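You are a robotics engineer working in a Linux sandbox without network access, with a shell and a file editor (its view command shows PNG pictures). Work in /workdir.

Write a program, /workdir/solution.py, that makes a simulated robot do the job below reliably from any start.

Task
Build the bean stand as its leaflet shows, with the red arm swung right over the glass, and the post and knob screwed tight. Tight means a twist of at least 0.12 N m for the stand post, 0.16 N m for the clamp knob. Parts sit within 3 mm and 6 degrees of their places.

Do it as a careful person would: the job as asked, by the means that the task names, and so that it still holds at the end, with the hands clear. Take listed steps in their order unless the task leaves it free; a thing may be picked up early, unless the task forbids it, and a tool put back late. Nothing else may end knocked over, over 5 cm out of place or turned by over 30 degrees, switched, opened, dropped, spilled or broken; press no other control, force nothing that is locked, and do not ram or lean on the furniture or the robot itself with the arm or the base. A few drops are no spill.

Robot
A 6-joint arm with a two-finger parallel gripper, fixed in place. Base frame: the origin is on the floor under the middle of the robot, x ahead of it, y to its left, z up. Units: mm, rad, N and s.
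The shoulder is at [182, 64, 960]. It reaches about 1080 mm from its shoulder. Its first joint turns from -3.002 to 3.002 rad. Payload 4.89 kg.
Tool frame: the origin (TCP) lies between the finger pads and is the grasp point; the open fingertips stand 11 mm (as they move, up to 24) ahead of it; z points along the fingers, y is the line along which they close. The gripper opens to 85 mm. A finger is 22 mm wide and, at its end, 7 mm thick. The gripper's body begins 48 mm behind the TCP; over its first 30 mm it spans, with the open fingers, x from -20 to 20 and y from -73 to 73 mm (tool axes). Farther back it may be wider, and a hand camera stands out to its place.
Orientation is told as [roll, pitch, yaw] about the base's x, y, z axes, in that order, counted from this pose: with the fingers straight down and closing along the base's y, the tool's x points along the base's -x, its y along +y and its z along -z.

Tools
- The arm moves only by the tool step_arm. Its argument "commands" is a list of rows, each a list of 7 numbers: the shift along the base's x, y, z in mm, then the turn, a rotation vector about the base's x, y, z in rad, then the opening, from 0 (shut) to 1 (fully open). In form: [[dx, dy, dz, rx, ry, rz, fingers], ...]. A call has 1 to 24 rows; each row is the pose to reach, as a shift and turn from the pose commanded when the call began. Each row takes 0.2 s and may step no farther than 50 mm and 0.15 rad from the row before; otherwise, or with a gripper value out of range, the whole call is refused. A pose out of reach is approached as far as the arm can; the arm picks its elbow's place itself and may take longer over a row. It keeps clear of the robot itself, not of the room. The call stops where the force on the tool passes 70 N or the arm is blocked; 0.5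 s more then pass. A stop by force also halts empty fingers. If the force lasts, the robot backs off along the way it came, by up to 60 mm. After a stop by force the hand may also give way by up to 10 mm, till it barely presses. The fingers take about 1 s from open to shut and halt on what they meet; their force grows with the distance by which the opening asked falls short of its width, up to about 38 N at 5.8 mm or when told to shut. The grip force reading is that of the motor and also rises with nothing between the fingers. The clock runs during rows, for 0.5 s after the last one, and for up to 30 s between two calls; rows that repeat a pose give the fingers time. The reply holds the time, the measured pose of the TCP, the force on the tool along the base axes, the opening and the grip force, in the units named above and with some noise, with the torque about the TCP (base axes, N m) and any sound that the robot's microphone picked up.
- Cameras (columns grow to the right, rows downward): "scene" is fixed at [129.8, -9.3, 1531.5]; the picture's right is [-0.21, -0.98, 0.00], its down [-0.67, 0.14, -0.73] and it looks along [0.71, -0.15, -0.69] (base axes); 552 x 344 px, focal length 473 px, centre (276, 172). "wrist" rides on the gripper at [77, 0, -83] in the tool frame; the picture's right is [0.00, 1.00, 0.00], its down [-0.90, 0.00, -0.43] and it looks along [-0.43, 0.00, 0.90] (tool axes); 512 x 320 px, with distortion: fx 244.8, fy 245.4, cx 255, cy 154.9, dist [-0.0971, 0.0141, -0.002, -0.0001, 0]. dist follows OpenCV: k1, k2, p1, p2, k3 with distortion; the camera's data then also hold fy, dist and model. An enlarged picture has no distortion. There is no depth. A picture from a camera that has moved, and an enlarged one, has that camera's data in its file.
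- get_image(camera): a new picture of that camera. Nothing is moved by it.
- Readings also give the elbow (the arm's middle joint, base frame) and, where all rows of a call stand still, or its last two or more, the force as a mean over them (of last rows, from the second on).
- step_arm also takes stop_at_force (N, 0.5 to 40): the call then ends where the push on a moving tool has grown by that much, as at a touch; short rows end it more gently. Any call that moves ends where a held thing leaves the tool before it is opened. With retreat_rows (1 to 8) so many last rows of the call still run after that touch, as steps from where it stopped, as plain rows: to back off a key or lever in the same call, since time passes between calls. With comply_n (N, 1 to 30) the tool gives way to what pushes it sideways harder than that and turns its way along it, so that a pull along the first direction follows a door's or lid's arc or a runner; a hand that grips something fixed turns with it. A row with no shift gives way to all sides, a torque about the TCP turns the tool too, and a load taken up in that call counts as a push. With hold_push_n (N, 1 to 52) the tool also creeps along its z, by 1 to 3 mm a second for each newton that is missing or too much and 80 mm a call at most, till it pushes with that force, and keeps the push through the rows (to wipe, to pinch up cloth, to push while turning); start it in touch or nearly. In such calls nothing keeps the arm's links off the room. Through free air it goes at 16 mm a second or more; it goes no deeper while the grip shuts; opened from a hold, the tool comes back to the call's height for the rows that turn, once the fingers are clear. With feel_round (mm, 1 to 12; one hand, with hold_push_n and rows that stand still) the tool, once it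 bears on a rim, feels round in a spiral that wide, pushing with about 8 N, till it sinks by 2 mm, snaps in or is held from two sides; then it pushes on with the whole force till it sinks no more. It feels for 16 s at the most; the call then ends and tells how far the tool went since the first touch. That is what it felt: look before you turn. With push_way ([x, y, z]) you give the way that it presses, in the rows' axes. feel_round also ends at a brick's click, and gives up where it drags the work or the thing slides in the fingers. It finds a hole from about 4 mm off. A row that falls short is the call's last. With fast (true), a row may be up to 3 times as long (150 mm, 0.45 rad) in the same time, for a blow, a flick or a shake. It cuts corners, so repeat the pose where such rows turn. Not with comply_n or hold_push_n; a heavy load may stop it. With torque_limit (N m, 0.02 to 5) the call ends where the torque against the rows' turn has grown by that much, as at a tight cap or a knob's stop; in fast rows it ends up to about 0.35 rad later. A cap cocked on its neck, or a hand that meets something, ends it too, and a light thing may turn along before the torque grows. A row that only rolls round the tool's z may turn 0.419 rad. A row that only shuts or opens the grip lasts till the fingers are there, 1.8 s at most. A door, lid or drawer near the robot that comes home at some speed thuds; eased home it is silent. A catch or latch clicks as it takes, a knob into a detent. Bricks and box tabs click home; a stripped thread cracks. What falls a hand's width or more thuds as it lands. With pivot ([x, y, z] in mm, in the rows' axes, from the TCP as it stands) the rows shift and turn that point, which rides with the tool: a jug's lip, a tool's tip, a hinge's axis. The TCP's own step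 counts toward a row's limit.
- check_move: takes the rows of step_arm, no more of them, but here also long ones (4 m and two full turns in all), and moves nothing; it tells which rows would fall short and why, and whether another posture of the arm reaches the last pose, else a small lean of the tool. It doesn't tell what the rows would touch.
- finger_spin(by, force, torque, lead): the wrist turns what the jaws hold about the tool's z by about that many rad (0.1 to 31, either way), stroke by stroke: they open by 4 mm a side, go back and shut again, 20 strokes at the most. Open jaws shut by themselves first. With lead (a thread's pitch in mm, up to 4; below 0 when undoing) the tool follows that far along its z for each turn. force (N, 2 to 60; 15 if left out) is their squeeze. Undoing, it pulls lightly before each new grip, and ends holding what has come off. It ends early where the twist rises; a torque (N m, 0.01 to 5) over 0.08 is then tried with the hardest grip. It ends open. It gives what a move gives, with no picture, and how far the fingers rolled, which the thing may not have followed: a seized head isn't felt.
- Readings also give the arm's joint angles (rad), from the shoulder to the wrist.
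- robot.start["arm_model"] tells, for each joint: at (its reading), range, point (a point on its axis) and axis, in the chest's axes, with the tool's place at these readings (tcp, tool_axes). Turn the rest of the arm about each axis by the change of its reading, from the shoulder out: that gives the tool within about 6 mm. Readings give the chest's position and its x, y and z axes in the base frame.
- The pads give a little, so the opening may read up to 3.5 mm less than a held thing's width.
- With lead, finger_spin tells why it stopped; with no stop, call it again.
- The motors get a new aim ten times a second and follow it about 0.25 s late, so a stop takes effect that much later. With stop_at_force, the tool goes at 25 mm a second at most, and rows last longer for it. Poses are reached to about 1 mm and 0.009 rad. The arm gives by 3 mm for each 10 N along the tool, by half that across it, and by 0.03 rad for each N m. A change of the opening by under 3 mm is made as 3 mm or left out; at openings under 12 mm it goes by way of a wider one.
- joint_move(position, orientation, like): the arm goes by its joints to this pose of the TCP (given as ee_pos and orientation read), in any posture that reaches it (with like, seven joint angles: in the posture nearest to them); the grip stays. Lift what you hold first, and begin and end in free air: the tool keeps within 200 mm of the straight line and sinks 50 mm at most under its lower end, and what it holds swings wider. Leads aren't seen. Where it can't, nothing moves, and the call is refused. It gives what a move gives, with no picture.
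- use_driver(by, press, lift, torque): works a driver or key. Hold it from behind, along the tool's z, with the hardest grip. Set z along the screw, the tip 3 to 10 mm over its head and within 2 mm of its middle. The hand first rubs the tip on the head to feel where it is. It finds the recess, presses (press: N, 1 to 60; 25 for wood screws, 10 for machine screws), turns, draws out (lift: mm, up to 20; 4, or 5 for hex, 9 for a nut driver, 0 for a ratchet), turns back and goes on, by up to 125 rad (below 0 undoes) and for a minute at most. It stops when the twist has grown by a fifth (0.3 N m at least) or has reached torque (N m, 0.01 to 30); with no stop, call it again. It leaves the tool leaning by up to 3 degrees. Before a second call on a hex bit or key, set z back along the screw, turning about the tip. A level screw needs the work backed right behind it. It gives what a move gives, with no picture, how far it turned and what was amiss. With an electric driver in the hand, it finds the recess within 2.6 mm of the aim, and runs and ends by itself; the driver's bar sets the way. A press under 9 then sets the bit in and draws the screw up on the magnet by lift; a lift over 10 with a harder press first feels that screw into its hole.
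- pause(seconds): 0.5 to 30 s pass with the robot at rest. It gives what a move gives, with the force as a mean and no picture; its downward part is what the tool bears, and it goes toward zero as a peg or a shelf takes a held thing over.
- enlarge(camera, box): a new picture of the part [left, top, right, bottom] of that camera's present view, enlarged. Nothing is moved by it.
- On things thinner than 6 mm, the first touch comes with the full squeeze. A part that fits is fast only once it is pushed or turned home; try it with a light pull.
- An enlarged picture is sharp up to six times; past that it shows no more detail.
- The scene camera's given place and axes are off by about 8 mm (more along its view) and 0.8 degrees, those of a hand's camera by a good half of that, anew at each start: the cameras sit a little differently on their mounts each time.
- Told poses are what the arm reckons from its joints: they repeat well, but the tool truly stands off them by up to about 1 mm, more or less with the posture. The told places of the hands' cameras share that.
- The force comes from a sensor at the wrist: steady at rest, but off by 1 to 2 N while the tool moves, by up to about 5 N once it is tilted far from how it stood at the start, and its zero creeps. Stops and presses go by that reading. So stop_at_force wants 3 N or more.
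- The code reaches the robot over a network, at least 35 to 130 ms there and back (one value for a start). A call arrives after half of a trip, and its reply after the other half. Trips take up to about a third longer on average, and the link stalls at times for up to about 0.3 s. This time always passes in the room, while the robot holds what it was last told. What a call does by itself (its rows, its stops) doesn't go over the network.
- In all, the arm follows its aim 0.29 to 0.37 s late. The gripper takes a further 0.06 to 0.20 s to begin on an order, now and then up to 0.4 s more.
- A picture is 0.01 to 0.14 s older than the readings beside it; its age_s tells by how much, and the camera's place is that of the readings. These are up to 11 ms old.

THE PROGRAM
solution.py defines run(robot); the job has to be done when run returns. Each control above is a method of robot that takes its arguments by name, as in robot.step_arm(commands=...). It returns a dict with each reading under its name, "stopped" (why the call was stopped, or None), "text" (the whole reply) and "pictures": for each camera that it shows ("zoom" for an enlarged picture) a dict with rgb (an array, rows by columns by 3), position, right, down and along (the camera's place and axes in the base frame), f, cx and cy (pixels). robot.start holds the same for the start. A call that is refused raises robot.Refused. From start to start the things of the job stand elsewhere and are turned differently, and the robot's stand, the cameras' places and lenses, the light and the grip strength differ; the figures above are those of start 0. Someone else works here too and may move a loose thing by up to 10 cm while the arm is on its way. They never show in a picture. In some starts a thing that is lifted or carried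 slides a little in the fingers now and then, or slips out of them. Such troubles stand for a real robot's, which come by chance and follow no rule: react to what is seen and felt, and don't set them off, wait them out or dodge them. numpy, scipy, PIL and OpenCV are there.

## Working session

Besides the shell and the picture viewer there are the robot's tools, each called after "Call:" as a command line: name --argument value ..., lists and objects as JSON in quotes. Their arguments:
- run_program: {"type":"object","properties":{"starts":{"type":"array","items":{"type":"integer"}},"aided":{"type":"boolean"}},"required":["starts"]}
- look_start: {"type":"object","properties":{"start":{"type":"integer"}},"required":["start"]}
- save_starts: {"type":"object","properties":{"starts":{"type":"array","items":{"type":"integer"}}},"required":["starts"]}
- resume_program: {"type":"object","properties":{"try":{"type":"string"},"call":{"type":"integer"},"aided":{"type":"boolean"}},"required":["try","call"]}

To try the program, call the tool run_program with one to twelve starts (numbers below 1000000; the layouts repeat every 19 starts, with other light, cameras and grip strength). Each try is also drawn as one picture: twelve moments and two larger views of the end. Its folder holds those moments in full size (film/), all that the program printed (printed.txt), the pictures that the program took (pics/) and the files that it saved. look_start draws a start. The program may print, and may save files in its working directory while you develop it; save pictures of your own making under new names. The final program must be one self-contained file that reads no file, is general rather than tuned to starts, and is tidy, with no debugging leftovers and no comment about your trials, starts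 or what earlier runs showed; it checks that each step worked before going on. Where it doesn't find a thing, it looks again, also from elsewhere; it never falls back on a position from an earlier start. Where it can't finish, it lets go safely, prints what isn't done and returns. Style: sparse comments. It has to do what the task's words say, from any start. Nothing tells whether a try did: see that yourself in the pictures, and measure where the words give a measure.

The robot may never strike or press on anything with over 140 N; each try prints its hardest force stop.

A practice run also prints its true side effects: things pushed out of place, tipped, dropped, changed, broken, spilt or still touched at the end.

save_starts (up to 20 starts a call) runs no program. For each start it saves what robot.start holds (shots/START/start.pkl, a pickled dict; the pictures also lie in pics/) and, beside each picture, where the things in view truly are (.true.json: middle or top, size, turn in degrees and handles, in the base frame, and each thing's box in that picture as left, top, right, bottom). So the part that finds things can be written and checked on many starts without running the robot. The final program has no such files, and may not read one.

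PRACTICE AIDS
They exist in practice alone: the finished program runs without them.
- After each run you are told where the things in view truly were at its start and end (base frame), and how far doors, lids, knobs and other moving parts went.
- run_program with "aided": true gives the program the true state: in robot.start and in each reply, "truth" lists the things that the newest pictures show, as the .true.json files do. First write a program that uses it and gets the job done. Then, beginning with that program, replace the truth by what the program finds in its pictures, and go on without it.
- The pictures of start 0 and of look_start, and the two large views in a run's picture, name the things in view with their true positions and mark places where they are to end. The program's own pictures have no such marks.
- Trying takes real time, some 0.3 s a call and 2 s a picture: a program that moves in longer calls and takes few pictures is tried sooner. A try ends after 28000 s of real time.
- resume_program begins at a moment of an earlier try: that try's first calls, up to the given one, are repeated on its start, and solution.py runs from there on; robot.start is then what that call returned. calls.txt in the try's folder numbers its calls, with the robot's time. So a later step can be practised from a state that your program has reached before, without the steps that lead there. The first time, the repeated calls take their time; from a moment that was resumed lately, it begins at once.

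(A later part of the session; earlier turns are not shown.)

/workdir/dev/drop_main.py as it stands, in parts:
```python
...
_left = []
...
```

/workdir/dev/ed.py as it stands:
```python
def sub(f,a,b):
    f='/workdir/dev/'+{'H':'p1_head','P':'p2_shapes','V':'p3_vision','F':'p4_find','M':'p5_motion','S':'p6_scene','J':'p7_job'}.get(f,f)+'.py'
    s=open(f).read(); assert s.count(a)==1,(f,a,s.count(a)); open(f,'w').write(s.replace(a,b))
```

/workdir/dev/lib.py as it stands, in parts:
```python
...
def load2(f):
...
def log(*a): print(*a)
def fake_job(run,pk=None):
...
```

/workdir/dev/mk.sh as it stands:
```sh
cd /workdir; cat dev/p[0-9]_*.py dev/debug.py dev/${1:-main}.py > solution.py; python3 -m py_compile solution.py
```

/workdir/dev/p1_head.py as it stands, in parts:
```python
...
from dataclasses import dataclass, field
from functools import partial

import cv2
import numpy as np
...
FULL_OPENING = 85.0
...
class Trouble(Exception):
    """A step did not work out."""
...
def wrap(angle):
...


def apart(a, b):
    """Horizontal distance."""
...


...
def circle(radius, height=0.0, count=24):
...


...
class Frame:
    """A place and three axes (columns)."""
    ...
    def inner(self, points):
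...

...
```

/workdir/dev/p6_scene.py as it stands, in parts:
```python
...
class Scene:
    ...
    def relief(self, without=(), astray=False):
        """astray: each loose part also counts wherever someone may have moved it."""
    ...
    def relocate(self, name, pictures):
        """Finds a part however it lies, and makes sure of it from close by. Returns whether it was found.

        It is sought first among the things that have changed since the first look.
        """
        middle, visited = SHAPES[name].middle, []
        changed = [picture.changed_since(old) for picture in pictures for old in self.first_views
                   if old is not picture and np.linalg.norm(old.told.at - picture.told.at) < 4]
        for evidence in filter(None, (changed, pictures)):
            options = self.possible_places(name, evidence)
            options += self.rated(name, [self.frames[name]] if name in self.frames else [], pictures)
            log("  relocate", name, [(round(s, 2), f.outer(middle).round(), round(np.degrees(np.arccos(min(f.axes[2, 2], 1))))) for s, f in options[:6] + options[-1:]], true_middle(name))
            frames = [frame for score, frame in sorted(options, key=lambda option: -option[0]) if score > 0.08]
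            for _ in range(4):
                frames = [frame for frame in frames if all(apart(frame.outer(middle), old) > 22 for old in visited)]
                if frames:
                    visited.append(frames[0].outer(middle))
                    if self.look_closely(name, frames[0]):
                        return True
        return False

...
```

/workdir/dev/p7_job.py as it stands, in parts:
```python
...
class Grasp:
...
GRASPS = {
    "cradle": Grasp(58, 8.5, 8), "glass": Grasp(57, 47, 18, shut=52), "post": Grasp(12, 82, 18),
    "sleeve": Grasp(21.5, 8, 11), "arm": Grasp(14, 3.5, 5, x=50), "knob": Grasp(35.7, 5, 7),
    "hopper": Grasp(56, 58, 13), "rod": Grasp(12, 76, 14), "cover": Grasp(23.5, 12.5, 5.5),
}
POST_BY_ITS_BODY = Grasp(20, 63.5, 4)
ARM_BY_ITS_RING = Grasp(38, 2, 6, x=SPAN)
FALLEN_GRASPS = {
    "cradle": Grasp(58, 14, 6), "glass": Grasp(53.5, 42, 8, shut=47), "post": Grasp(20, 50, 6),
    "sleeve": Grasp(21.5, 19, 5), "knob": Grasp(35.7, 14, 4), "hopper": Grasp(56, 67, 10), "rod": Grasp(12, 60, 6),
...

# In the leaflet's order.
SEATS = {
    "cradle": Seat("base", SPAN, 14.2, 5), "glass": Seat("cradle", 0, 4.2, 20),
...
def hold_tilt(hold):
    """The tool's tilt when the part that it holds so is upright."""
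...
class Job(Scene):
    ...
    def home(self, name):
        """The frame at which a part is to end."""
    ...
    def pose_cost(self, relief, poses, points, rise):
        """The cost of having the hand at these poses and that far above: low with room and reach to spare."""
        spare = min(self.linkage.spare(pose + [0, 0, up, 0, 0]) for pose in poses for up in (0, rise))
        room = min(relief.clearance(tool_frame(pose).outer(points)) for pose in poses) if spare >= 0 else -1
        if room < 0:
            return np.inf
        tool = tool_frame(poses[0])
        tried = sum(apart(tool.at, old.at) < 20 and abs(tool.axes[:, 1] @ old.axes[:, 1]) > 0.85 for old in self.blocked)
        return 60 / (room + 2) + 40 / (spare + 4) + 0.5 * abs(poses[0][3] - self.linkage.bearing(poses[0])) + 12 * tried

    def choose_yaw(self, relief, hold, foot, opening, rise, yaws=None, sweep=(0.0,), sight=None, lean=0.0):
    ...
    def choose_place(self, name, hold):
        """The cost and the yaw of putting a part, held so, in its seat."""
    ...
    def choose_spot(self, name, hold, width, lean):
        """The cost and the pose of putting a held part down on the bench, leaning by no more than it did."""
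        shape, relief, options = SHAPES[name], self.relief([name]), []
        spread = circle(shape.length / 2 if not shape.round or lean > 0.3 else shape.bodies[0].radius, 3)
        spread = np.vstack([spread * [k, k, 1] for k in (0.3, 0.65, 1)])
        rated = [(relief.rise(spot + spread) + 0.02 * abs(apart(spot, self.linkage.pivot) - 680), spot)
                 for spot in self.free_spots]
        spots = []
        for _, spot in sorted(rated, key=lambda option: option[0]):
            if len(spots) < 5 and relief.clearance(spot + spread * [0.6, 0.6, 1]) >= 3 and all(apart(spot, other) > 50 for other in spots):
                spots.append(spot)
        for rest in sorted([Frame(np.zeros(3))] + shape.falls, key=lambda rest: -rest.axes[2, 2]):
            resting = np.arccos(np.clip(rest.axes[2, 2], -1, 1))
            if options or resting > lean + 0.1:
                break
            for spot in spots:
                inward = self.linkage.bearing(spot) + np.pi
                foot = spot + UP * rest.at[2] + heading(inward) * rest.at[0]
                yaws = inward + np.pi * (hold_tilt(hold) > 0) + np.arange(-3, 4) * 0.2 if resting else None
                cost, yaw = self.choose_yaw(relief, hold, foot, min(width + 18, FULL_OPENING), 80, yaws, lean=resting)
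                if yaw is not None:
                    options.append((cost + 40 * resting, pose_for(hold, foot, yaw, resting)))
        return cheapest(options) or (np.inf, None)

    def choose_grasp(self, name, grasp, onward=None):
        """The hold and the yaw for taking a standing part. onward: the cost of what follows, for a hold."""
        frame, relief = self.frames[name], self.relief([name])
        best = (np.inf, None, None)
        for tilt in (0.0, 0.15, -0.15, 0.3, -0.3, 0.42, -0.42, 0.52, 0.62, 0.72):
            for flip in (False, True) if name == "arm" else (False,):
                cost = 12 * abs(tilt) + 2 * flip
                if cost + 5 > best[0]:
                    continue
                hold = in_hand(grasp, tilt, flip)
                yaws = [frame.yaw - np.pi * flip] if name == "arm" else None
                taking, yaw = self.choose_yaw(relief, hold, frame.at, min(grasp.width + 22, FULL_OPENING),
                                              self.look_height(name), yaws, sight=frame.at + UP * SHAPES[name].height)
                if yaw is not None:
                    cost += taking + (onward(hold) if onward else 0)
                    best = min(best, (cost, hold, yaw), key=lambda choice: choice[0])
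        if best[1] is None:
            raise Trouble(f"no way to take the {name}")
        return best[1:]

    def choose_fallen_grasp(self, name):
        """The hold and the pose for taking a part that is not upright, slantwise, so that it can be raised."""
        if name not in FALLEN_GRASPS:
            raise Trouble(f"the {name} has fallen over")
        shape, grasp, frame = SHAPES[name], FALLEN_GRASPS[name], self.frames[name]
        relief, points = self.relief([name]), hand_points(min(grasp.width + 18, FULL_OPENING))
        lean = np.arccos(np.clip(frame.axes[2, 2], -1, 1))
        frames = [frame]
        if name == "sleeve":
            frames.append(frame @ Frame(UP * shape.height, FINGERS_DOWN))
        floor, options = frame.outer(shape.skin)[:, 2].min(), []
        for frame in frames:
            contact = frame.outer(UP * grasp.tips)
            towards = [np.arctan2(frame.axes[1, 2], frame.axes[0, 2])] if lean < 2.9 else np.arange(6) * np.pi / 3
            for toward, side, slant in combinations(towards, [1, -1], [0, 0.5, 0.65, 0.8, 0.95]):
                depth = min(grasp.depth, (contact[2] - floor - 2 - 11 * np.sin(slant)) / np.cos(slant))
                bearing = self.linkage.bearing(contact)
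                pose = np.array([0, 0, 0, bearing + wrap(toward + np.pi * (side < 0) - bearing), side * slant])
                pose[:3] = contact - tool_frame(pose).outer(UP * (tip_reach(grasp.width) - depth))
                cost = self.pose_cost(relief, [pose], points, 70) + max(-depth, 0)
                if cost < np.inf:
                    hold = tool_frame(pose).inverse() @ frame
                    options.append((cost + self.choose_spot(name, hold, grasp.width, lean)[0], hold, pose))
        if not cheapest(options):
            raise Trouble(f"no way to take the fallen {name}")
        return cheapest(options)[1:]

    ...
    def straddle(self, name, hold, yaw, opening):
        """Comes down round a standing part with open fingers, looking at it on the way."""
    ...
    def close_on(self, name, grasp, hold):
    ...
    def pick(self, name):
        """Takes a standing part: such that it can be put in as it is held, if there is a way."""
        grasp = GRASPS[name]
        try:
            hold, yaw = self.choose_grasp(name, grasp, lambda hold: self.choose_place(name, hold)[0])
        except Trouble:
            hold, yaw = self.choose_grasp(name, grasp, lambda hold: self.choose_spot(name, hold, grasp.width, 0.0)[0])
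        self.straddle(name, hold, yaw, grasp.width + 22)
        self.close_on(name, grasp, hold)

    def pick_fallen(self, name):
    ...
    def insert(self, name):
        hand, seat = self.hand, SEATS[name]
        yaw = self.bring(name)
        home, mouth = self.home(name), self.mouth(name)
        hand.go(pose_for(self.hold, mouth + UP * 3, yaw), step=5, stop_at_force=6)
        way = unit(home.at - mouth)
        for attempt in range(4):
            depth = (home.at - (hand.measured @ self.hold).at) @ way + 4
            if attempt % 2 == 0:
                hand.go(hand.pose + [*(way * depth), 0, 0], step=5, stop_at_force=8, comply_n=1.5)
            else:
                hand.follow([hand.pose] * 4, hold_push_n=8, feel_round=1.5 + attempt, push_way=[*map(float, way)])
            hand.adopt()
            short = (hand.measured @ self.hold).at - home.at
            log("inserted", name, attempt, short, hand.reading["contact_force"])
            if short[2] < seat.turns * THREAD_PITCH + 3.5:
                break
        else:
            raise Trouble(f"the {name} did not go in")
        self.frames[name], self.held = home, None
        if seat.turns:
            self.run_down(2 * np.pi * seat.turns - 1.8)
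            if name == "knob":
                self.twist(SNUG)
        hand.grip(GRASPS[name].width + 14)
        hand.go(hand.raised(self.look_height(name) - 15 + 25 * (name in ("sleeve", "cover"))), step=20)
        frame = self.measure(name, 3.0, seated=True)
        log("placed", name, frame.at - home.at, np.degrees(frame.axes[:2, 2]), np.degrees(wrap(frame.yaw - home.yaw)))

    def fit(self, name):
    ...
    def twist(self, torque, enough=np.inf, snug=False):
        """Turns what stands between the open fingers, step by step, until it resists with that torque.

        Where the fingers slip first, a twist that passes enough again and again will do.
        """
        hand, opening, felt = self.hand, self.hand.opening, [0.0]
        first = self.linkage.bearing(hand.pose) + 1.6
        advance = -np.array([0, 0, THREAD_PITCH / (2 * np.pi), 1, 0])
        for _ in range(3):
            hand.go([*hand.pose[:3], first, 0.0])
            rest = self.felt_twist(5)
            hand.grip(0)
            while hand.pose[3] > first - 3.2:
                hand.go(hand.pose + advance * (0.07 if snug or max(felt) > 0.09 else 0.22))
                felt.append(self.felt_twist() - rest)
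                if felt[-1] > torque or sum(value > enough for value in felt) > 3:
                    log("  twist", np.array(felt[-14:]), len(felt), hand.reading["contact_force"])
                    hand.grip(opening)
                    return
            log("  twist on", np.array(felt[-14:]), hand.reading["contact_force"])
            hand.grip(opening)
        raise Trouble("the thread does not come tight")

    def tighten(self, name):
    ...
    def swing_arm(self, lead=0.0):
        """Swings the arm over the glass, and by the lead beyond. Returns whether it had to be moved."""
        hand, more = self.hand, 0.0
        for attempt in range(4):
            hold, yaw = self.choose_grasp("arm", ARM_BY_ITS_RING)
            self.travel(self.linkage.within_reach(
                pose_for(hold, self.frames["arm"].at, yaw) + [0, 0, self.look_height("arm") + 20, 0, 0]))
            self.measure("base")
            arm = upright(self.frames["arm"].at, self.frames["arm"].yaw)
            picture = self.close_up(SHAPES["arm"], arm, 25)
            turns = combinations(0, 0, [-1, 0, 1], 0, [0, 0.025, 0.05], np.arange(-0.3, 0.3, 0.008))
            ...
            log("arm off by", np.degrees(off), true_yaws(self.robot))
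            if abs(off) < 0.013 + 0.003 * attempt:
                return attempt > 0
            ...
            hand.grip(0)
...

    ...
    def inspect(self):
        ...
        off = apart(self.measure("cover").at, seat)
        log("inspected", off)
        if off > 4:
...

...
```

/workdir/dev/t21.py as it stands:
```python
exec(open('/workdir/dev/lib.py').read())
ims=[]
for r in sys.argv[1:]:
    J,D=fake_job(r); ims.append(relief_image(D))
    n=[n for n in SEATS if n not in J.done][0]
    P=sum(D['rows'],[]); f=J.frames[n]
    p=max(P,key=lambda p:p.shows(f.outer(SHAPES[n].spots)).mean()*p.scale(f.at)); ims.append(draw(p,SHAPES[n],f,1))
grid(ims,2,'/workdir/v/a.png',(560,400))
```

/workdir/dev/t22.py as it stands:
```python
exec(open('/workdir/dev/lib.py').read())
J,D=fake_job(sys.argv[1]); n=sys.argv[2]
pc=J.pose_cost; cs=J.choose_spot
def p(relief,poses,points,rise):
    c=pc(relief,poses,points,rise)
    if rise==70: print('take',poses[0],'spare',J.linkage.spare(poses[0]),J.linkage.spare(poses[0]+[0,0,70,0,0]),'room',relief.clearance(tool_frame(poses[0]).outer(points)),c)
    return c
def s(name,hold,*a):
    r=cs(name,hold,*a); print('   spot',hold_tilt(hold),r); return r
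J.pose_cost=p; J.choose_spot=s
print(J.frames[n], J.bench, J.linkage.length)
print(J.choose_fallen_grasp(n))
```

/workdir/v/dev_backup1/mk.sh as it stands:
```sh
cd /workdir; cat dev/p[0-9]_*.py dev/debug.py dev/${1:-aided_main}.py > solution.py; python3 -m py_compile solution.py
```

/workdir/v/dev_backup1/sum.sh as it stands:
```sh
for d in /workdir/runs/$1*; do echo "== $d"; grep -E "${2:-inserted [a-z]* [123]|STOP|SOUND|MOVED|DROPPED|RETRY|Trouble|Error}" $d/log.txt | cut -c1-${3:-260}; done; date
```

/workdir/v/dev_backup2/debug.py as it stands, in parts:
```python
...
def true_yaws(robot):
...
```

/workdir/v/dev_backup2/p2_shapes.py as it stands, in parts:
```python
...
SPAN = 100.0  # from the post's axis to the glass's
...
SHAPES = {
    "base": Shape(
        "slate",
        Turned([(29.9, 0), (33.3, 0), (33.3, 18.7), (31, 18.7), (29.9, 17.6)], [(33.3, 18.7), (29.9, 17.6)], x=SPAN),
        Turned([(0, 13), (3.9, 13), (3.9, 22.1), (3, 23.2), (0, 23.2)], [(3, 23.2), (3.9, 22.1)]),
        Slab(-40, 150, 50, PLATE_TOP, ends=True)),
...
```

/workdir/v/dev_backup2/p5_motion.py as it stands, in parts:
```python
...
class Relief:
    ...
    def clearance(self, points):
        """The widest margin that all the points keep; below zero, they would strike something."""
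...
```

```bash
cd /workdir; python3 - <<'E'
exec(open('dev/ed.py').read())
sub('J','''[0, 0.5, 0.65, 0.8, 0.95]):
                depth = min(grasp.depth, (contact[2] - floor - 2 - 11 * np.sin(slant)) / np.cos(slant))''','''SLANTS):
                depth = min(grasp.depth, (contact[2] - floor - 2 - 11 * abs(np.sin(slant))) / np.cos(slant))''')
sub('J','''
# In the leaflet's order.''','''SLANTS = (0, 0.25, 0.5, 0.65, 0.8, 0.95, -0.3, -0.6)  # of the hand, toward the top of a fallen part

# In the leaflet's order.''')
sub('J','''ARM_BY_ITS_RING = Grasp(38, 2, 6, x=SPAN)
''','''ARM_BY_ITS_RING = Grasp(38, 2, 6, x=SPAN)
ARM_BY_ITS_HUB = Grasp(26, 6, 8)
''')
sub('J','''        shape, relief, options = SHAPES[name], self.relief([name]), []
        spread = circle(''','''        shape, relief, options = SHAPES[name], self.relief([name]), []
        hold = hold @ Frame(shape.middle * [1, 1, 0])
        spread = circle(''')
sub('J','''            if len(spots) < 5 and relief.clearance(spot + spread * [0.6, 0.6, 1]) >= 3 and all(apart(spot, other) > 50 for other in spots):
''','''            if (len(spots) < 5 and relief.clearance(spot + spread * [0.8, 0.8, 1]) >= 3
                    and all(apart(spot, other) > 50 for other in spots)):
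''')
sub('J','''    def choose_grasp(self, name, grasp, onward=None):
        """The hold and the yaw for taking a standing part. onward: the cost of what follows, for a hold."""''','''    def choose_grasp(self, name, grasp, play, onward=None):
        """The hold and the yaw for taking a standing part. onward: the cost of what follows, for a hold."""''')
sub('J','''min(grasp.width + 22, FULL_OPENING),
''','''min(grasp.width + play, FULL_OPENING),
''')
sub('J','''        grasp = GRASPS[name]
        try:
            hold, yaw = self.choose_grasp(name, grasp, lambda hold: self.choose_place(name, hold)[0])
        except Trouble:
            hold, yaw = self.choose_grasp(name, grasp, lambda hold: self.choose_spot(name, hold, grasp.width, 0.0)[0])
        self.straddle(name, hold, yaw, grasp.width + 22)
        self.close_on(name, grasp, hold)
''','''        ways = [(GRASPS[name], lambda hold: self.choose_place(name, hold)[0])]
        for grasp in [GRASPS[name]] + [ARM_BY_ITS_HUB, ARM_BY_ITS_RING] * (name == "arm"):
            ways.append((grasp, lambda hold, width=grasp.width: self.choose_spot(name, hold, width, 0.0)[0]))
        for play, (grasp, onward) in product((22, 10), ways):
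            try:
                hold, yaw = self.choose_grasp(name, grasp, play, onward)
            except Trouble:
                continue
            self.straddle(name, hold, yaw, grasp.width + play)
            return self.close_on(name, grasp, hold)
        raise Trouble(f"no way to take the {name}")
''')
sub('J','self.choose_grasp("arm", ARM_BY_ITS_RING)','self.choose_grasp("arm", ARM_BY_ITS_RING, 18)')
sub('H','from functools import partial\n','from functools import partial\nfrom itertools import product\n')
sub('J','''        for _ in range(4):
            if not self.held:''','''        for _ in range(5):
            if not self.held:''')
sub('J','''            if abs(off) < 0.013 + 0.003 * attempt:''','''            if abs(off) < (0.007 + 0.002 * attempt if attempt else 0.011):''')
sub('J','''        for _ in range(3):
            self.tighten("knob")''','''        for _ in range(4):
            self.tighten("knob")''')
sub('J','''        log("inspected", off)''','''        log("inspected", off, self.frames["base"].inner(self.frames["cover"].at), true_yaws(self.robot))''')
sub('J','''np.degrees(wrap(frame.yaw - home.yaw)))
''','''np.degrees(wrap(frame.yaw - home.yaw)), self.frames["base"].inner(frame.at), true_yaws(self.robot))
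''')
sub('J','''        tried = sum(apart(tool.at, old.at) < 20 and abs(tool.axes[:, 1] @ old.axes[:, 1]) > 0.85 for old in self.blocked)
''','''        tried = sum(apart(tool.at, old.at) < 20 and abs(tool.axes[:, 1] @ old.axes[:, 1]) > 0.85
                    for old in self.blocked)
''')
E
python3 dev/t22.py 030_start40 glass 2>&1 | grep -v inf| cut -c1-170
cat > dev/t23.py <<'E'
exec(open('/workdir/dev/lib.py').read())
J,D=fake_job(sys.argv[1],*sys.argv[3:]); n=sys.argv[2]
J.straddle=lambda *a: print('straddle',a[0],hold_tilt(a[1]),a[2:]); J.close_on=lambda *a: print(a[1], J.choose_spot(n,a[2],a[1].width,0))
J.pick(n); print(time.process_time())
E
python3 dev/t23.py 030_start28 arm again4
```

```text
Frame(at=array([ 950.37, -141.22,  754.63]), axes=array([[ 0.03,  0.91,  0.41],
       [-0.07,  0.41, -0.91],
       [-1.  , -0.  ,  0.08]])) 730.9330761498086 817.0843633503297
take [ 966.14 -176.    769.78   -1.15   -0.3 ] spare 38.59931564035094 33.525218200295285 room 22 3.9697811692055858
   spot -1.794152665853765 (np.float64(63.49291190841125), array([ 760.15, -153.85,  769.78,    2.11,   -0.31]))
take [ 964.75 -172.94  768.15   -1.15   -0.6 ] spare 67.09322340524375 66.61744500465306 room 15 4.50100874480688
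   spot -2.094152665853765 (np.float64(63.70160664357502), array([ 761.86, -156.73,  768.13,    2.11,   -0.61]))
take [ 966.14 -176.    769.78    2.      0.3 ] spare 38.59931564035094 33.525218200295285 room 22 4.732914819650983
   spot 1.794152665853765 (np.float64(62.35601851837363), array([ 784.96, -130.78,  769.78,   -0.36,    0.31]))
take [ 964.75 -172.94  768.15    2.      0.6 ] spare 67.09322340524375 66.61744500465306 room 22 4.232063895881833
   spot 2.094152665853765 (np.float64(62.7250004472816), array([ 748.1 , -171.95,  768.13,   -0.43,    0.61]))
(Frame(at=array([-36.38,   0.  ,  -8.5 ]), axes=array([[-0.5 , -0.  ,  0.87],
       [ 0.  , -1.  ,  0.  ],
       [ 0.87,  0.  ,  0.5 ]])), array([ 964.75, -172.94,  768.15,    2.  ,    0.6 ]))
straddle arm -0.0 (np.float64(0.2481489660980829), 36)
Grasp(width=14, tips=3.5, depth=5, x=50, shut=0.0) (np.float64(2.626547385772086), array([656.32, -85.63, 757.43,  -0.37,  -0.  ]))
1.036741631
```

```bash
cd /workdir; ls runs/030_start28/*.pkl | tr '\n' ' '; python3 dev/t23.py 030_start28 arm again10; sed -i 's/^SEED, SHARE = .*/SEED, SHARE = 2, 0.6/; s/^DROPS = .*/DROPS = ["glass", "post", "post", "knob", "hopper", "hopper", "rod", "cover"]/; s/_left\[:\] = .*/_left[:] = dict.fromkeys(n for n in DROPS if _rng[0].random() < SHARE)/' dev/drop_main.py; sh dev/mk.sh drop_main
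```

```text
runs/030_start28/again10.pkl runs/030_start28/again11.pkl runs/030_start28/again12.pkl runs/030_start28/again13.pkl runs/030_start28/again14.pkl runs/030_start28/again15.pkl runs/030_start28/again3.pkl runs/030_start28/again4.pkl runs/030_start28/again5.pkl runs/030_start28/again6.pkl runs/030_start28/again7.pkl runs/030_start28/again8.pkl runs/030_start28/again9.pkl runs/030_start28/close002.pkl runs/030_start28/close013.pkl runs/030_start28/close034.pkl runs/030_start28/close048.pkl runs/030_start28/close053.pkl runs/030_start28/close058.pkl runs/030_start28/survey2.pkl straddle arm 0.14999999999999997 (np.float64(2.2964408668998075), 60)
Grasp(width=38, tips=2, depth=6, x=100.0, shut=0.0) (np.float64(2.7115398161826048), array([746.23, -82.01, 755.26,  -0.31,   0.15]))
2.589997716
```

Call:
run_program --starts '[38,39,43,44]' --aided true

```text
start 38: the program ran to its end; ended at 1446 s after 789 calls; force stops 0; side effects: none; picture: runs/031_start38/film.png
truly, at the start (base frame, mm): stand base middle [928.0, 89.0, 741.0], turned -51.0 degrees; glass cradle middle [988.0, -206.0, 742.0], turned -1.0 degrees; measuring glass middle [1019.0, -63.0, 763.0], turned -11.0 degrees; spacer sleeve middle [940.0, -95.0, 745.0], turned 146.0 degrees; swing arm middle [806.0, 40.0, 741.0], turned -70.0 degrees; bean hopper middle [641.0, 1.0, 772.0], turned -46.0 degrees; stopper rod middle [720.0, 140.0, 806.0], turned -45.0 degrees; hopper cover middle [759.0, -117.0, 742.0], turned -127.0 degrees; stand post middle [679.0, 99.0, 800.0], turned -45.0 degrees; clamp knob middle [690.0, -80.0, 741.0], turned -118.0 degrees; yellow bulb adapter middle [463.0, 350.0, 777.0], turned -45.0 degrees; blue bulb middle [524.0, 289.0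, 772.0], turned -45.0 degrees; dome night light middle [407.0, 293.0, 773.0], turned -45.0 degrees; red bulb middle [467.0, 233.0, 772.0], turned -45.0 degrees; green bulb adapter middle [585.0, 228.0, 777.0], turned -45.0 degrees; blue bulb adapter middle [528.0, 172.0, 777.0], turned -45.0 degrees
truly, at the end (base frame, mm): stand base middle [928.0, 90.0, 741.0], turned -51.0 degrees; glass cradle middle [957.0, 55.0, 756.0], turned 37.0 degrees; measuring glass middle [957.0, 55.0, 781.0], turned -4.0 degrees; spacer sleeve middle [894.0, 132.0, 830.0], turned 157.0 degrees; swing arm middle [927.0, 91.0, 854.0], turned -52.0 degrees; bean hopper middle [956.0, 54.0, 868.0], turned -106.0 degrees; stopper rod middle [956.0, 54.0, 900.0], turned -48.0 degrees; hopper cover middle [957.0, 53.0, 917.0], turned -122.0 degrees; stand post middle [894.0, 132.0, 810.0], turned -71.0 degrees; clamp knob middle [894.0, 132.0, 878.0], turned -99.0 degrees; bean stand leaflet middle [1056.0, 215.0, 863.0], turned -45.0 degrees
truly, parts that move: brown mailer left inner wall turns from 90 (shut) to 0 (open) degrees: 0 at the start, 0 to 0 on the way, 0 at the end; brown mailer left wall top turns from 90 (shut) to 0 (open) degrees: 0 at the start, 0 to 0 on the way, 0 at the end; brown mailer left outer wall turns from 90 (shut) to 0 (open) degrees: -0 at the start, -0 to -0 on the way, -0 at the end; brown mailer left back ear turns from 90 (shut) to 0 (open) degrees: 0 at the start, 0 to 0 on the way, 0 at the end; brown mailer left front ear turns from 90 (shut) to 0 (open) degrees: -0 at the start, -0 to -0 on the way, -0 at the end
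Trouble: the part slipped out of the fingers.
Trouble: the part slipped out of the fingers.
Trouble: the part slipped out of the fingers.
The bean stand is built.

start 39: the program ran to its end; ended at 1441 s after 737 calls; force stops 0; side effects: none; picture: runs/031_start39/film.png
truly, at the start (base frame, mm): stand base middle [796.0, 103.0, 741.0], turned -57.0 degrees; glass cradle middle [967.0, -42.0, 742.0], turned 51.0 degrees; measuring glass middle [856.0, -104.0, 763.0], turned -6.0 degrees; spacer sleeve middle [685.0, 327.0, 745.0], turned -40.0 degrees; swing arm middle [744.0, -8.0, 741.0], turned -43.0 degrees; bean hopper middle [609.0, 39.0, 772.0], turned 7.0 degrees; stopper rod middle [614.0, 175.0, 806.0], turned -45.0 degrees; hopper cover middle [782.0, -162.0, 742.0], turned 143.0 degrees; stand post middle [573.0, 134.0, 800.0], turned -45.0 degrees; clamp knob middle [703.0, -85.0, 741.0], turned -122.0 degrees; blue bulb adapter middle [422.0, 207.0, 777.0], turned -45.0 degrees; green bulb adapter middle [479.0, 264.0, 777.0], turned -45.0 degrees; red bulb middle [361.0, 268.0, 772.0], turned -45.0 degrees; blue bulb middle [418.0, 325.0, 772.0], turned -45.0 degrees; dome night light middle [301.0, 329.0, 773.0], turned -45.0 degrees
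truly, at the end (base frame, mm): stand base middle [796.0, 103.0, 741.0], turned -57.0 degrees; glass cradle middle [821.0, 65.0, 756.0], turned 56.0 degrees; measuring glass middle [822.0, 66.0, 781.0], turned 6.0 degrees; spacer sleeve middle [766.0, 149.0, 830.0], turned -73.0 degrees; swing arm middle [795.0, 104.0, 854.0], turned -57.0 degrees; bean hopper middle [821.0, 65.0, 868.0], turned 7.0 degrees; stopper rod middle [821.0, 64.0, 900.0], turned -55.0 degrees; hopper cover middle [822.0, 64.0, 917.0], turned -172.0 degrees; stand post middle [766.0, 149.0, 810.0], turned -6.0 degrees; clamp knob middle [766.0, 149.0, 878.0], turned -111.0 degrees; bean stand leaflet middle [952.0, 239.0, 863.0], turned -45.0 degrees; lens box middle [986.0, -173.0, 739.0], turned 43.0 degrees
truly, parts that move: brown mailer left inner wall turns from 90 (shut) to 0 (open) degrees: 0 at the start, 0 to 0 on the way, 0 at the end; brown mailer left wall top turns from 90 (shut) to 0 (open) degrees: 0 at the start, 0 to 0 on the way, 0 at the end; brown mailer left front ear turns from 90 (shut) to 0 (open) degrees: -0 at the start, -0 to -0 on the way, -0 at the end; brown mailer left outer wall turns from 90 (shut) to 0 (open) degrees: -0 at the start, -0 to -0 on the way, -0 at the end; brown mailer left back ear turns from 90 (shut) to 0 (open) degrees: 0 at the start, 0 to 0 on the way, 0 at the end
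Trouble: the part slipped out of the fingers.
Trouble: the part slipped out of the fingers.
Trouble: the part slipped out of the fingers.
Trouble: the part slipped out of the fingers.
The bean stand is built.

start 43: the program ran to its end; ended at 567 s after 265 calls; force stops 0; side effects: none; picture: runs/031_start43/film.png
truly, at the start (base frame, mm): stand base middle [843.0, 71.0, 741.0], turned -45.0 degrees; glass cradle middle [853.0, -135.0, 742.0], turned 78.0 degrees; measuring glass middle [923.0, -64.0, 763.0], turned 12.0 degrees; spacer sleeve middle [690.0, 62.0, 745.0], turned -139.0 degrees; swing arm middle [761.0, -46.0, 741.0], turned 158.0 degrees; bean hopper middle [613.0, 197.0, 772.0], turned 104.0 degrees; stopper rod middle [649.0, 140.0, 806.0], turned -45.0 degrees; hopper cover middle [697.0, -142.0, 742.0], turned -74.0 degrees; stand post middle [608.0, 99.0, 800.0], turned -45.0 degrees; clamp knob middle [631.0, -2.0, 741.0], turned 69.0 degrees; yellow bulb adapter middle [392.0, 350.0, 777.0], turned -45.0 degrees; blue bulb middle [453.0, 289.0, 772.0], turned -45.0 degrees; dome night light middle [336.0, 293.0, 773.0], turned -45.0 degrees; lamp strip leaflet middle [621.0, 579.0, 863.0], turned -45.0 degrees; green bulb adapter middle [514.0, 228.0, 777.0], turned -45.0 degrees; red bulb middle [397.0, 233.0, 772.0], turned -45.0 degrees
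truly, at the end (base frame, mm): stand base middle [843.0, 71.0, 741.0], turned -45.0 degrees; glass cradle middle [874.0, 39.0, 756.0], turned 157.0 degrees; measuring glass middle [874.0, 38.0, 781.0], turned 19.0 degrees; spacer sleeve middle [699.0, 32.0, 745.0], turned -120.0 degrees; swing arm middle [761.0, -46.0, 741.0], turned 158.0 degrees; bean hopper middle [613.0, 197.0, 772.0], turned 104.0 degrees; stopper rod middle [649.0, 140.0, 806.0], turned -45.0 degrees; hopper cover middle [697.0, -142.0, 742.0], turned -74.0 degrees; stand post middle [691.0, 50.0, 740.0], turned 114.0 degrees; clamp knob middle [631.0, -2.0, 741.0], turned 69.0 degrees; bean stand leaflet middle [938.0, 228.0, 863.0], turned -43.0 degrees; green bulb adapter middle [514.0, 228.0, 777.0], turned -45.0 degrees; blue bulb adapter middle [458.0, 172.0, 777.0], turned -45.0 degrees
truly, parts that move: brown mailer left inner wall turns from 90 (shut) to 0 (open) degrees: 0 at the start, 0 to 0 on the way, 0 at the end; brown mailer left wall top turns from 90 (shut) to 0 (open) degrees: 0 at the start, 0 to 0 on the way, 0 at the end; brown mailer left front ear turns from 90 (shut) to 0 (open) degrees: -0 at the start, -0 to -0 on the way, -0 at the end; brown mailer left outer wall turns from 90 (shut) to 0 (open) degrees: -0 at the start, -0 to -0 on the way, -0 at the end; brown mailer left back ear turns from 90 (shut) to 0 (open) degrees: 0 at the start, 0 to 0 on the way, 0 at the end; brown mailer left lid wing turns from 90 (shut) to 0 (open) degrees: 0 at the start, 0 to 0 on the way, 0 at the end
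Trouble: the part slipped out of the fingers.
Trouble: no way to take the fallen post.
Trouble: no way to take the fallen post.
Trouble: no way to take the fallen post.
Trouble: no way to take the fallen post.
Stopped: no way to take the fallen post. Not done: fitting the post, screwing the post tight, fitting the sleeve, fitting the arm, fitting the knob, clamping the arm over the glass, fitting the hopper, fitting the rod, fitting the cover, checking the whole.

start 44: the program ran to its end; ended at 1520 s after 771 calls; force stops 0; side effects: none; picture: runs/031_start44/film.png
truly, at the start (base frame, mm): stand base middle [842.0, 159.0, 741.0], turned 130.0 degrees; glass cradle middle [936.0, -121.0, 742.0], turned -36.0 degrees; measuring glass middle [925.0, 10.0, 763.0], turned -95.0 degrees; spacer sleeve middle [510.0, 173.0, 745.0], turned 163.0 degrees; swing arm middle [728.0, 90.0, 741.0], turned -38.0 degrees; bean hopper middle [700.0, 262.0, 778.0], turned -45.0 degrees; stopper rod middle [649.0, 211.0, 806.0], turned -45.0 degrees; hopper cover middle [791.0, -56.0, 742.0], turned -44.0 degrees; stand post middle [608.0, 170.0, 800.0], turned -45.0 degrees; clamp knob middle [638.0, 27.0, 741.0], turned -6.0 degrees
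truly, at the end (base frame, mm): stand base middle [842.0, 158.0, 741.0], turned 130.0 degrees; glass cradle middle [814.0, 193.0, 756.0], turned 37.0 degrees; measuring glass middle [813.0, 192.0, 781.0], turned -7.0 degrees; spacer sleeve middle [877.0, 116.0, 830.0], turned -175.0 degrees; swing arm middle [843.0, 157.0, 854.0], turned 129.0 degrees; bean hopper middle [813.0, 193.0, 868.0], turned -54.0 degrees; stopper rod middle [813.0, 193.0, 900.0], turned -61.0 degrees; hopper cover middle [813.0, 194.0, 917.0], turned 105.0 degrees; stand post middle [877.0, 116.0, 810.0], turned -54.0 degrees; clamp knob middle [877.0, 116.0, 878.0], turned 12.0 degrees; bean stand leaflet middle [1008.0, 241.0, 863.0], turned -46.0 degrees; green bulb adapter middle [514.0, 299.0, 777.0], turned -45.0 degrees
truly, parts that move: brown mailer left inner wall turns from 90 (shut) to 0 (open) degrees: 0 at the start, 0 to 0 on the way, 0 at the end; brown mailer left wall top turns from 90 (shut) to 0 (open) degrees: 0 at the start, 0 to 0 on the way, 0 at the end; brown mailer left outer wall turns from 90 (shut) to 0 (open) degrees: -0 at the start, -0 to -0 on the way, -0 at the end; brown mailer left front ear turns from 90 (shut) to 0 (open) degrees: -0 at the start, -0 to -0 on the way, -0 at the end; brown mailer left back ear turns from 90 (shut) to 0 (open) degrees: 0 at the start, 0 to 0 on the way, 0 at the end
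Trouble: the part slipped out of the fingers.
Trouble: the part slipped out of the fingers.
Trouble: the hopper is not where it was expected.
Trouble: the part slipped out of the fingers.
Trouble: the part slipped out of the fingers.
Trouble: the part slipped out of the fingers.
The bean stand is built.
```

```bash
cd /workdir; sed -i 's/array//g' runs/031*/log.txt; sh dev/sum.sh 031 'STOP|DROPPED|RETRY|set down|inspected|arm off' 150; python3 - <<'E'
exec(open('/workdir/dev/lib.py').read())
for r in ('031_start43','031_start44'):
    for f in [f'runs/{r}/survey2.pkl']+sorted(glob.glob(f'runs/{r}/again*.pkl'),key=os.path.getmtime)[::2]:
        t=load2(f)['T'].get('bean stand leaflet'); print(f,t and (t['centre'],t['yaw']))
E
python3 dev/t22.py 031_start43 post 2>&1 | cut -c1-130 | head -40;  python3 dev/t21.py 031_start43
```

```text
== /workdir/runs/031_start38
DROPPED post from [937.49 132.35 782.81] [([938.0, 132.0, 810.0], [20.0, 20.0, 132.0], [744.0, 876.0])]
RETRY Dropped('the part slipped out of the fingers') 239.6 [937.52 131.67 888.73  -0.     0.  ] 
arm off by 9.12 {'base': -51.0, 'post': -71.0, 'arm': -60.0, 'knob': -80.0}
arm off by 0.25 {'base': -51.0, 'post': -71.0, 'arm': -51.0, 'knob': -80.0}
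arm off by 1.6 {'base': -51.0, 'post': -71.0, 'arm': -53.0, 'knob': -99.0}
arm off by 0.1 {'base': -51.0, 'post': -71.0, 'arm': -51.0, 'knob': -99.0}
arm off by 0.36 {'base': -51.0, 'post': -71.0, 'arm': -51.0, 'knob': -99.0}
DROPPED hopper from [741.28  15.57 872.66] [([803.0, -42.0, 754.0], [56.0, 56.0, 85.0], [710.0, 798.0])]
RETRY Dropped('the part slipped out of the fingers') 1114.9 [739.94  16.22 952.23  -0.19  -0.15] 
set down hopper [ 0.03 -0.52  0.19] 0.15 [-0.29 -0.99]
DROPPED rod from [841.6   23.19 902.44] [([841.0, 23.0, 783.0], [23.0, 23.0, 105.0], [730.0, 835.0])]
RETRY Dropped('the part slipped out of the fingers') 1294.8 [ 838.37   23.77 1004.42   -0.07   -0.3 ] 
inspected 1.44 [101.21   0.79 174.73] {'base': -51.0, 'post': -71.0, 'arm': -52.0, 'knob': -99.0}
== /workdir/runs/031_start39
DROPPED post from [648.47 139.51 832.6 ] [([647.0, 139.0, 796.0], [20.0, 20.0, 132.0], [730.0, 862.0])]
RETRY Dropped('the part slipped out of the fingers') 224.1 [647.75 139.61 938.94   0.28   0.  ] 
DROPPED knob from [733.86 -18.53 889.85] [([734.0, -19.0, 741.0], [36.0, 36.0, 21.0], [730.0, 751.0])]
RETRY Dropped('the part slipped out of the fingers') 572.3 [733.53 -19.13 917.83  -0.24   0.  ] 
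arm off by 3.93 {'base': -57.0, 'post': -6.0, 'arm': -60.0, 'knob': -90.0}
arm off by -0.95 {'base': -57.0, 'post': -6.0, 'arm': -56.0, 'knob': -90.0}
arm off by 0.63 {'base': -57.0, 'post': -6.0, 'arm': -57.0, 'knob': -90.0}
arm off by 1.14 {'base': -57.0, 'post': -6.0, 'arm': -58.0, 'knob': -106.0}
arm off by 0.33 {'base': -57.0, 'post': -6.0, 'arm': -57.0, 'knob': -106.0}
arm off by 1.1 {'base': -57.0, 'post': -6.0, 'arm': -58.0, 'knob': -111.0}
arm off by 0.12 {'base': -57.0, 'post': -6.0, 'arm': -57.0, 'knob': -111.0}
arm off by 0.41 {'base': -57.0, 'post': -6.0, 'arm': -58.0, 'knob': -111.0}
DROPPED hopper from [675.75  45.88 871.73] [([676.0, 46.0, 772.0], [56.0, 56.0, 85.0], [730.0, 815.0])]
RETRY Dropped('the part slipped out of the fingers') 1170.4 [675.96  45.9  949.97  -0.15   0.  ] 
STOP 671 step_arm 1340.6 [719.0, -36.7, 900.6] stopped in row 13: the held thing left the tool; the commanded pose is now the measured one
RETRY Dropped('the part slipped out of the fingers') 1340.6 [719.   -36.7  900.6   -0.24  -0.  ] 
inspected 1.76 [100.97   1.46 175.11] {'base': -57.0, 'post': -6.0, 'arm': -57.0, 'knob': -111.0}
== /workdir/runs/031_start43
DROPPED post from [742.23 104.36 831.2 ] [([691.0, 50.0, 740.0], [20.0, 20.0, 132.0], [727.0, 753.0])]
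RETRY Dropped('the part slipped out of the fingers') 218.9 [741.82 103.8  938.42   0.18   0.  ] 
RETRY Trouble('no way to take the fallen post') 305.1 [700.18  54.67 849.9   -1.73   0.  ] 
RETRY Trouble('no way to take the fallen post') 390.9 [699.38  54.67 849.9   -1.33   0.  ] 
RETRY Trouble('no way to take the fallen post') 476.8 [699.38  54.67 849.9   -1.33   0.  ] 
RETRY Trouble('no way to take the fallen post') 557.6 [700.18  54.67 849.9   -1.33   0.  ] 
== /workdir/runs/031_start44
DROPPED glass from [878.97  97.3  785.25] [([904.0, 18.0, 756.0], [58.0, 58.0, 66.0], [719.0, 792.0])]
RETRY Dropped('the part slipped out of the fingers') 193.9 [879.16  96.96 851.62  -0.02   0.  ] 
set down glass [-0.45 -0.47  1.11] 0.25 [-0.21 -1.  ]
DROPPED post from [920.2  112.97 822.8 ] [([920.0, 114.0, 810.0], [20.0, 20.0, 132.0], [744.0, 876.0])]
RETRY Dropped('the part slipped out of the fingers') 364.5 [920.19 113.79 929.11  -0.02   0.  ] 
arm off by 6.36 {'base': 130.0, 'post': -54.0, 'arm': 123.0, 'knob': 23.0}
arm off by 0.93 {'base': 130.0, 'post': -54.0, 'arm': 129.0, 'knob': 23.0}
arm off by -0.34 {'base': 130.0, 'post': -54.0, 'arm': 131.0, 'knob': 23.0}
arm off by 0.58 {'base': 130.0, 'post': -54.0, 'arm': 129.0, 'knob': 12.0}
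RETRY Trouble('the hopper is not where it was expected') 1053.1 [699.5  263.2  882.59   0.2    0.  ] 
DROPPED hopper from [699.62 261.48 873.23] [([699.0, 262.0, 778.0], [56.0, 56.0, 85.0], [736.0, 821.0])]
RETRY Dropped('the part slipped out of the fingers') 1165.0 [700.1  261.03 951.04   0.19   0.  ] 
DROPPED rod from [672.38 159.95 858.  ] [([673.0, 160.0, 783.0], [23.0, 23.0, 105.0], [730.0, 835.0])]
RETRY Dropped('the part slipped out of the fingers') 1304.7 [672.72 159.65 958.55   0.1    0.  ] 
DROPPED cover from [763.9  173.5  969.04] [([708.0, 90.0, 742.0], [57.0, 57.0, 24.0], [730.0, 754.0])]
RETRY Dropped('the part slipped out of the fingers') 1428.5 [ 763.78  173.81 1005.57    0.08    0.  ] 
inspected 0.75 [ 99.9   -0.74 174.58] {'base': 130.0, 'post': -54.0, 'arm': 129.0, 'knob': 12.0}
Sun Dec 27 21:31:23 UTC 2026
runs/031_start43/survey2.pkl ([938.0, 228.0, 863.0], -43.0)
runs/031_start43/again3.pkl ([938.0, 228.0, 863.0], -43.0)
runs/031_start43/again5.pkl ([938.0, 228.0, 863.0], -43.0)
runs/031_start43/again7.pkl ([938.0, 228.0, 863.0], -43.0)
runs/031_start43/again9.pkl ([938.0, 228.0, 863.0], -43.0)
runs/031_start44/survey2.pkl ([1008.0, 241.0, 863.0], -46.0)
runs/031_start44/again3.pkl ([1008.0, 241.0, 863.0], -46.0)
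runs/031_start44/again5.pkl ([1008.0, 241.0, 863.0], -46.0)
runs/031_start44/again7.pkl ([1008.0, 241.0, 863.0], -46.0)
runs/031_start44/again9.pkl ([1008.0, 241.0, 863.0], -46.0)
runs/031_start44/again11.pkl ([1008.0, 241.0, 863.0], -46.0)
runs/031_start44/again13.pkl ([1008.0, 241.0, 863.0], -46.0)
Frame(at=array([750.36,  77.9 , 739.98]), axes=array([[ 0.  ,  0.41, -0.91],
       [-0.  , -0.91, -0.41],
       [-1.  ,  0.  , -0.  ]])) 729.9201548666763 817.0843633503297
take [704.79  57.32 758.39  -2.72   0.  ] spare 279.0469351913123 269.2680306483704 room -1 inf
take [700.49  55.38 758.46  -2.72   0.25] spare 340.3721674805816 333.41993403475544 room -1 inf
take [695.43  53.09 758.78  -2.72   0.5 ] spare 392.4078471631615 391.27352014739046 room -1 inf
take [692.18  51.62 758.17  -2.72   0.65] spare 415.7859757923753 420.01759301148314 room -1 inf
take [688.83  50.11 756.98  -2.72   0.8 ] spare 430.60499891035744 441.5768419664878 room -1 inf
take [685.34  48.54 755.23  -2.72   0.95] spare 434.6910073967064 453.3578303768478 room -1 inf
take [710.06  59.7  758.66  -2.72  -0.3 ] spare 199.5580837565136 189.25164998944035 room -1 inf
take [716.32  62.52 758.44  -2.72  -0.6 ] spare 118.72030431370297 110.14225131454896 room -1 inf
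take [704.79  57.32 758.39   0.42  -0.  ] spare 279.0469351913123 269.2680306483704 room -1 inf
take [700.49  55.38 758.46   0.42  -0.25] spare 340.3721674805816 333.41993403475544 room -1 inf
take [695.43  53.09 758.78   0.42  -0.5 ] spare 392.4078471631615 391.27352014739046 room -1 inf
take [692.18  51.62 758.17   0.42  -0.65] spare 415.7859757923754 420.0175930114832 room -1 inf
take [688.83  50.11 756.98   0.42  -0.8 ] spare 430.6049989103575 441.57684196648785 room -1 inf
take [685.34  48.54 755.23   0.42  -0.95] spare 434.6910073967065 453.35783037684786 room -1 inf
take [710.06  59.7  758.66   0.42   0.3 ] spare 199.5580837565136 189.25164998944035 room -1 inf
take [716.32  62.52 758.44   0.42   0.6 ] spare 118.72030431370297 110.14225131454896 room -1 inf
Traceback (most recent call last):
  File "/workdir/dev/t22.py", line 12, in <module>
    print(J.choose_fallen_grasp(n))
          ~~~~~~~~~~~~~~~~~~~~~^^^
  File "/workdir/dev/p7_job.py", line 220, in choose_fallen_grasp
    raise Trouble(f"no way to take the fallen {name}")
Trouble: no way to take the fallen post
```

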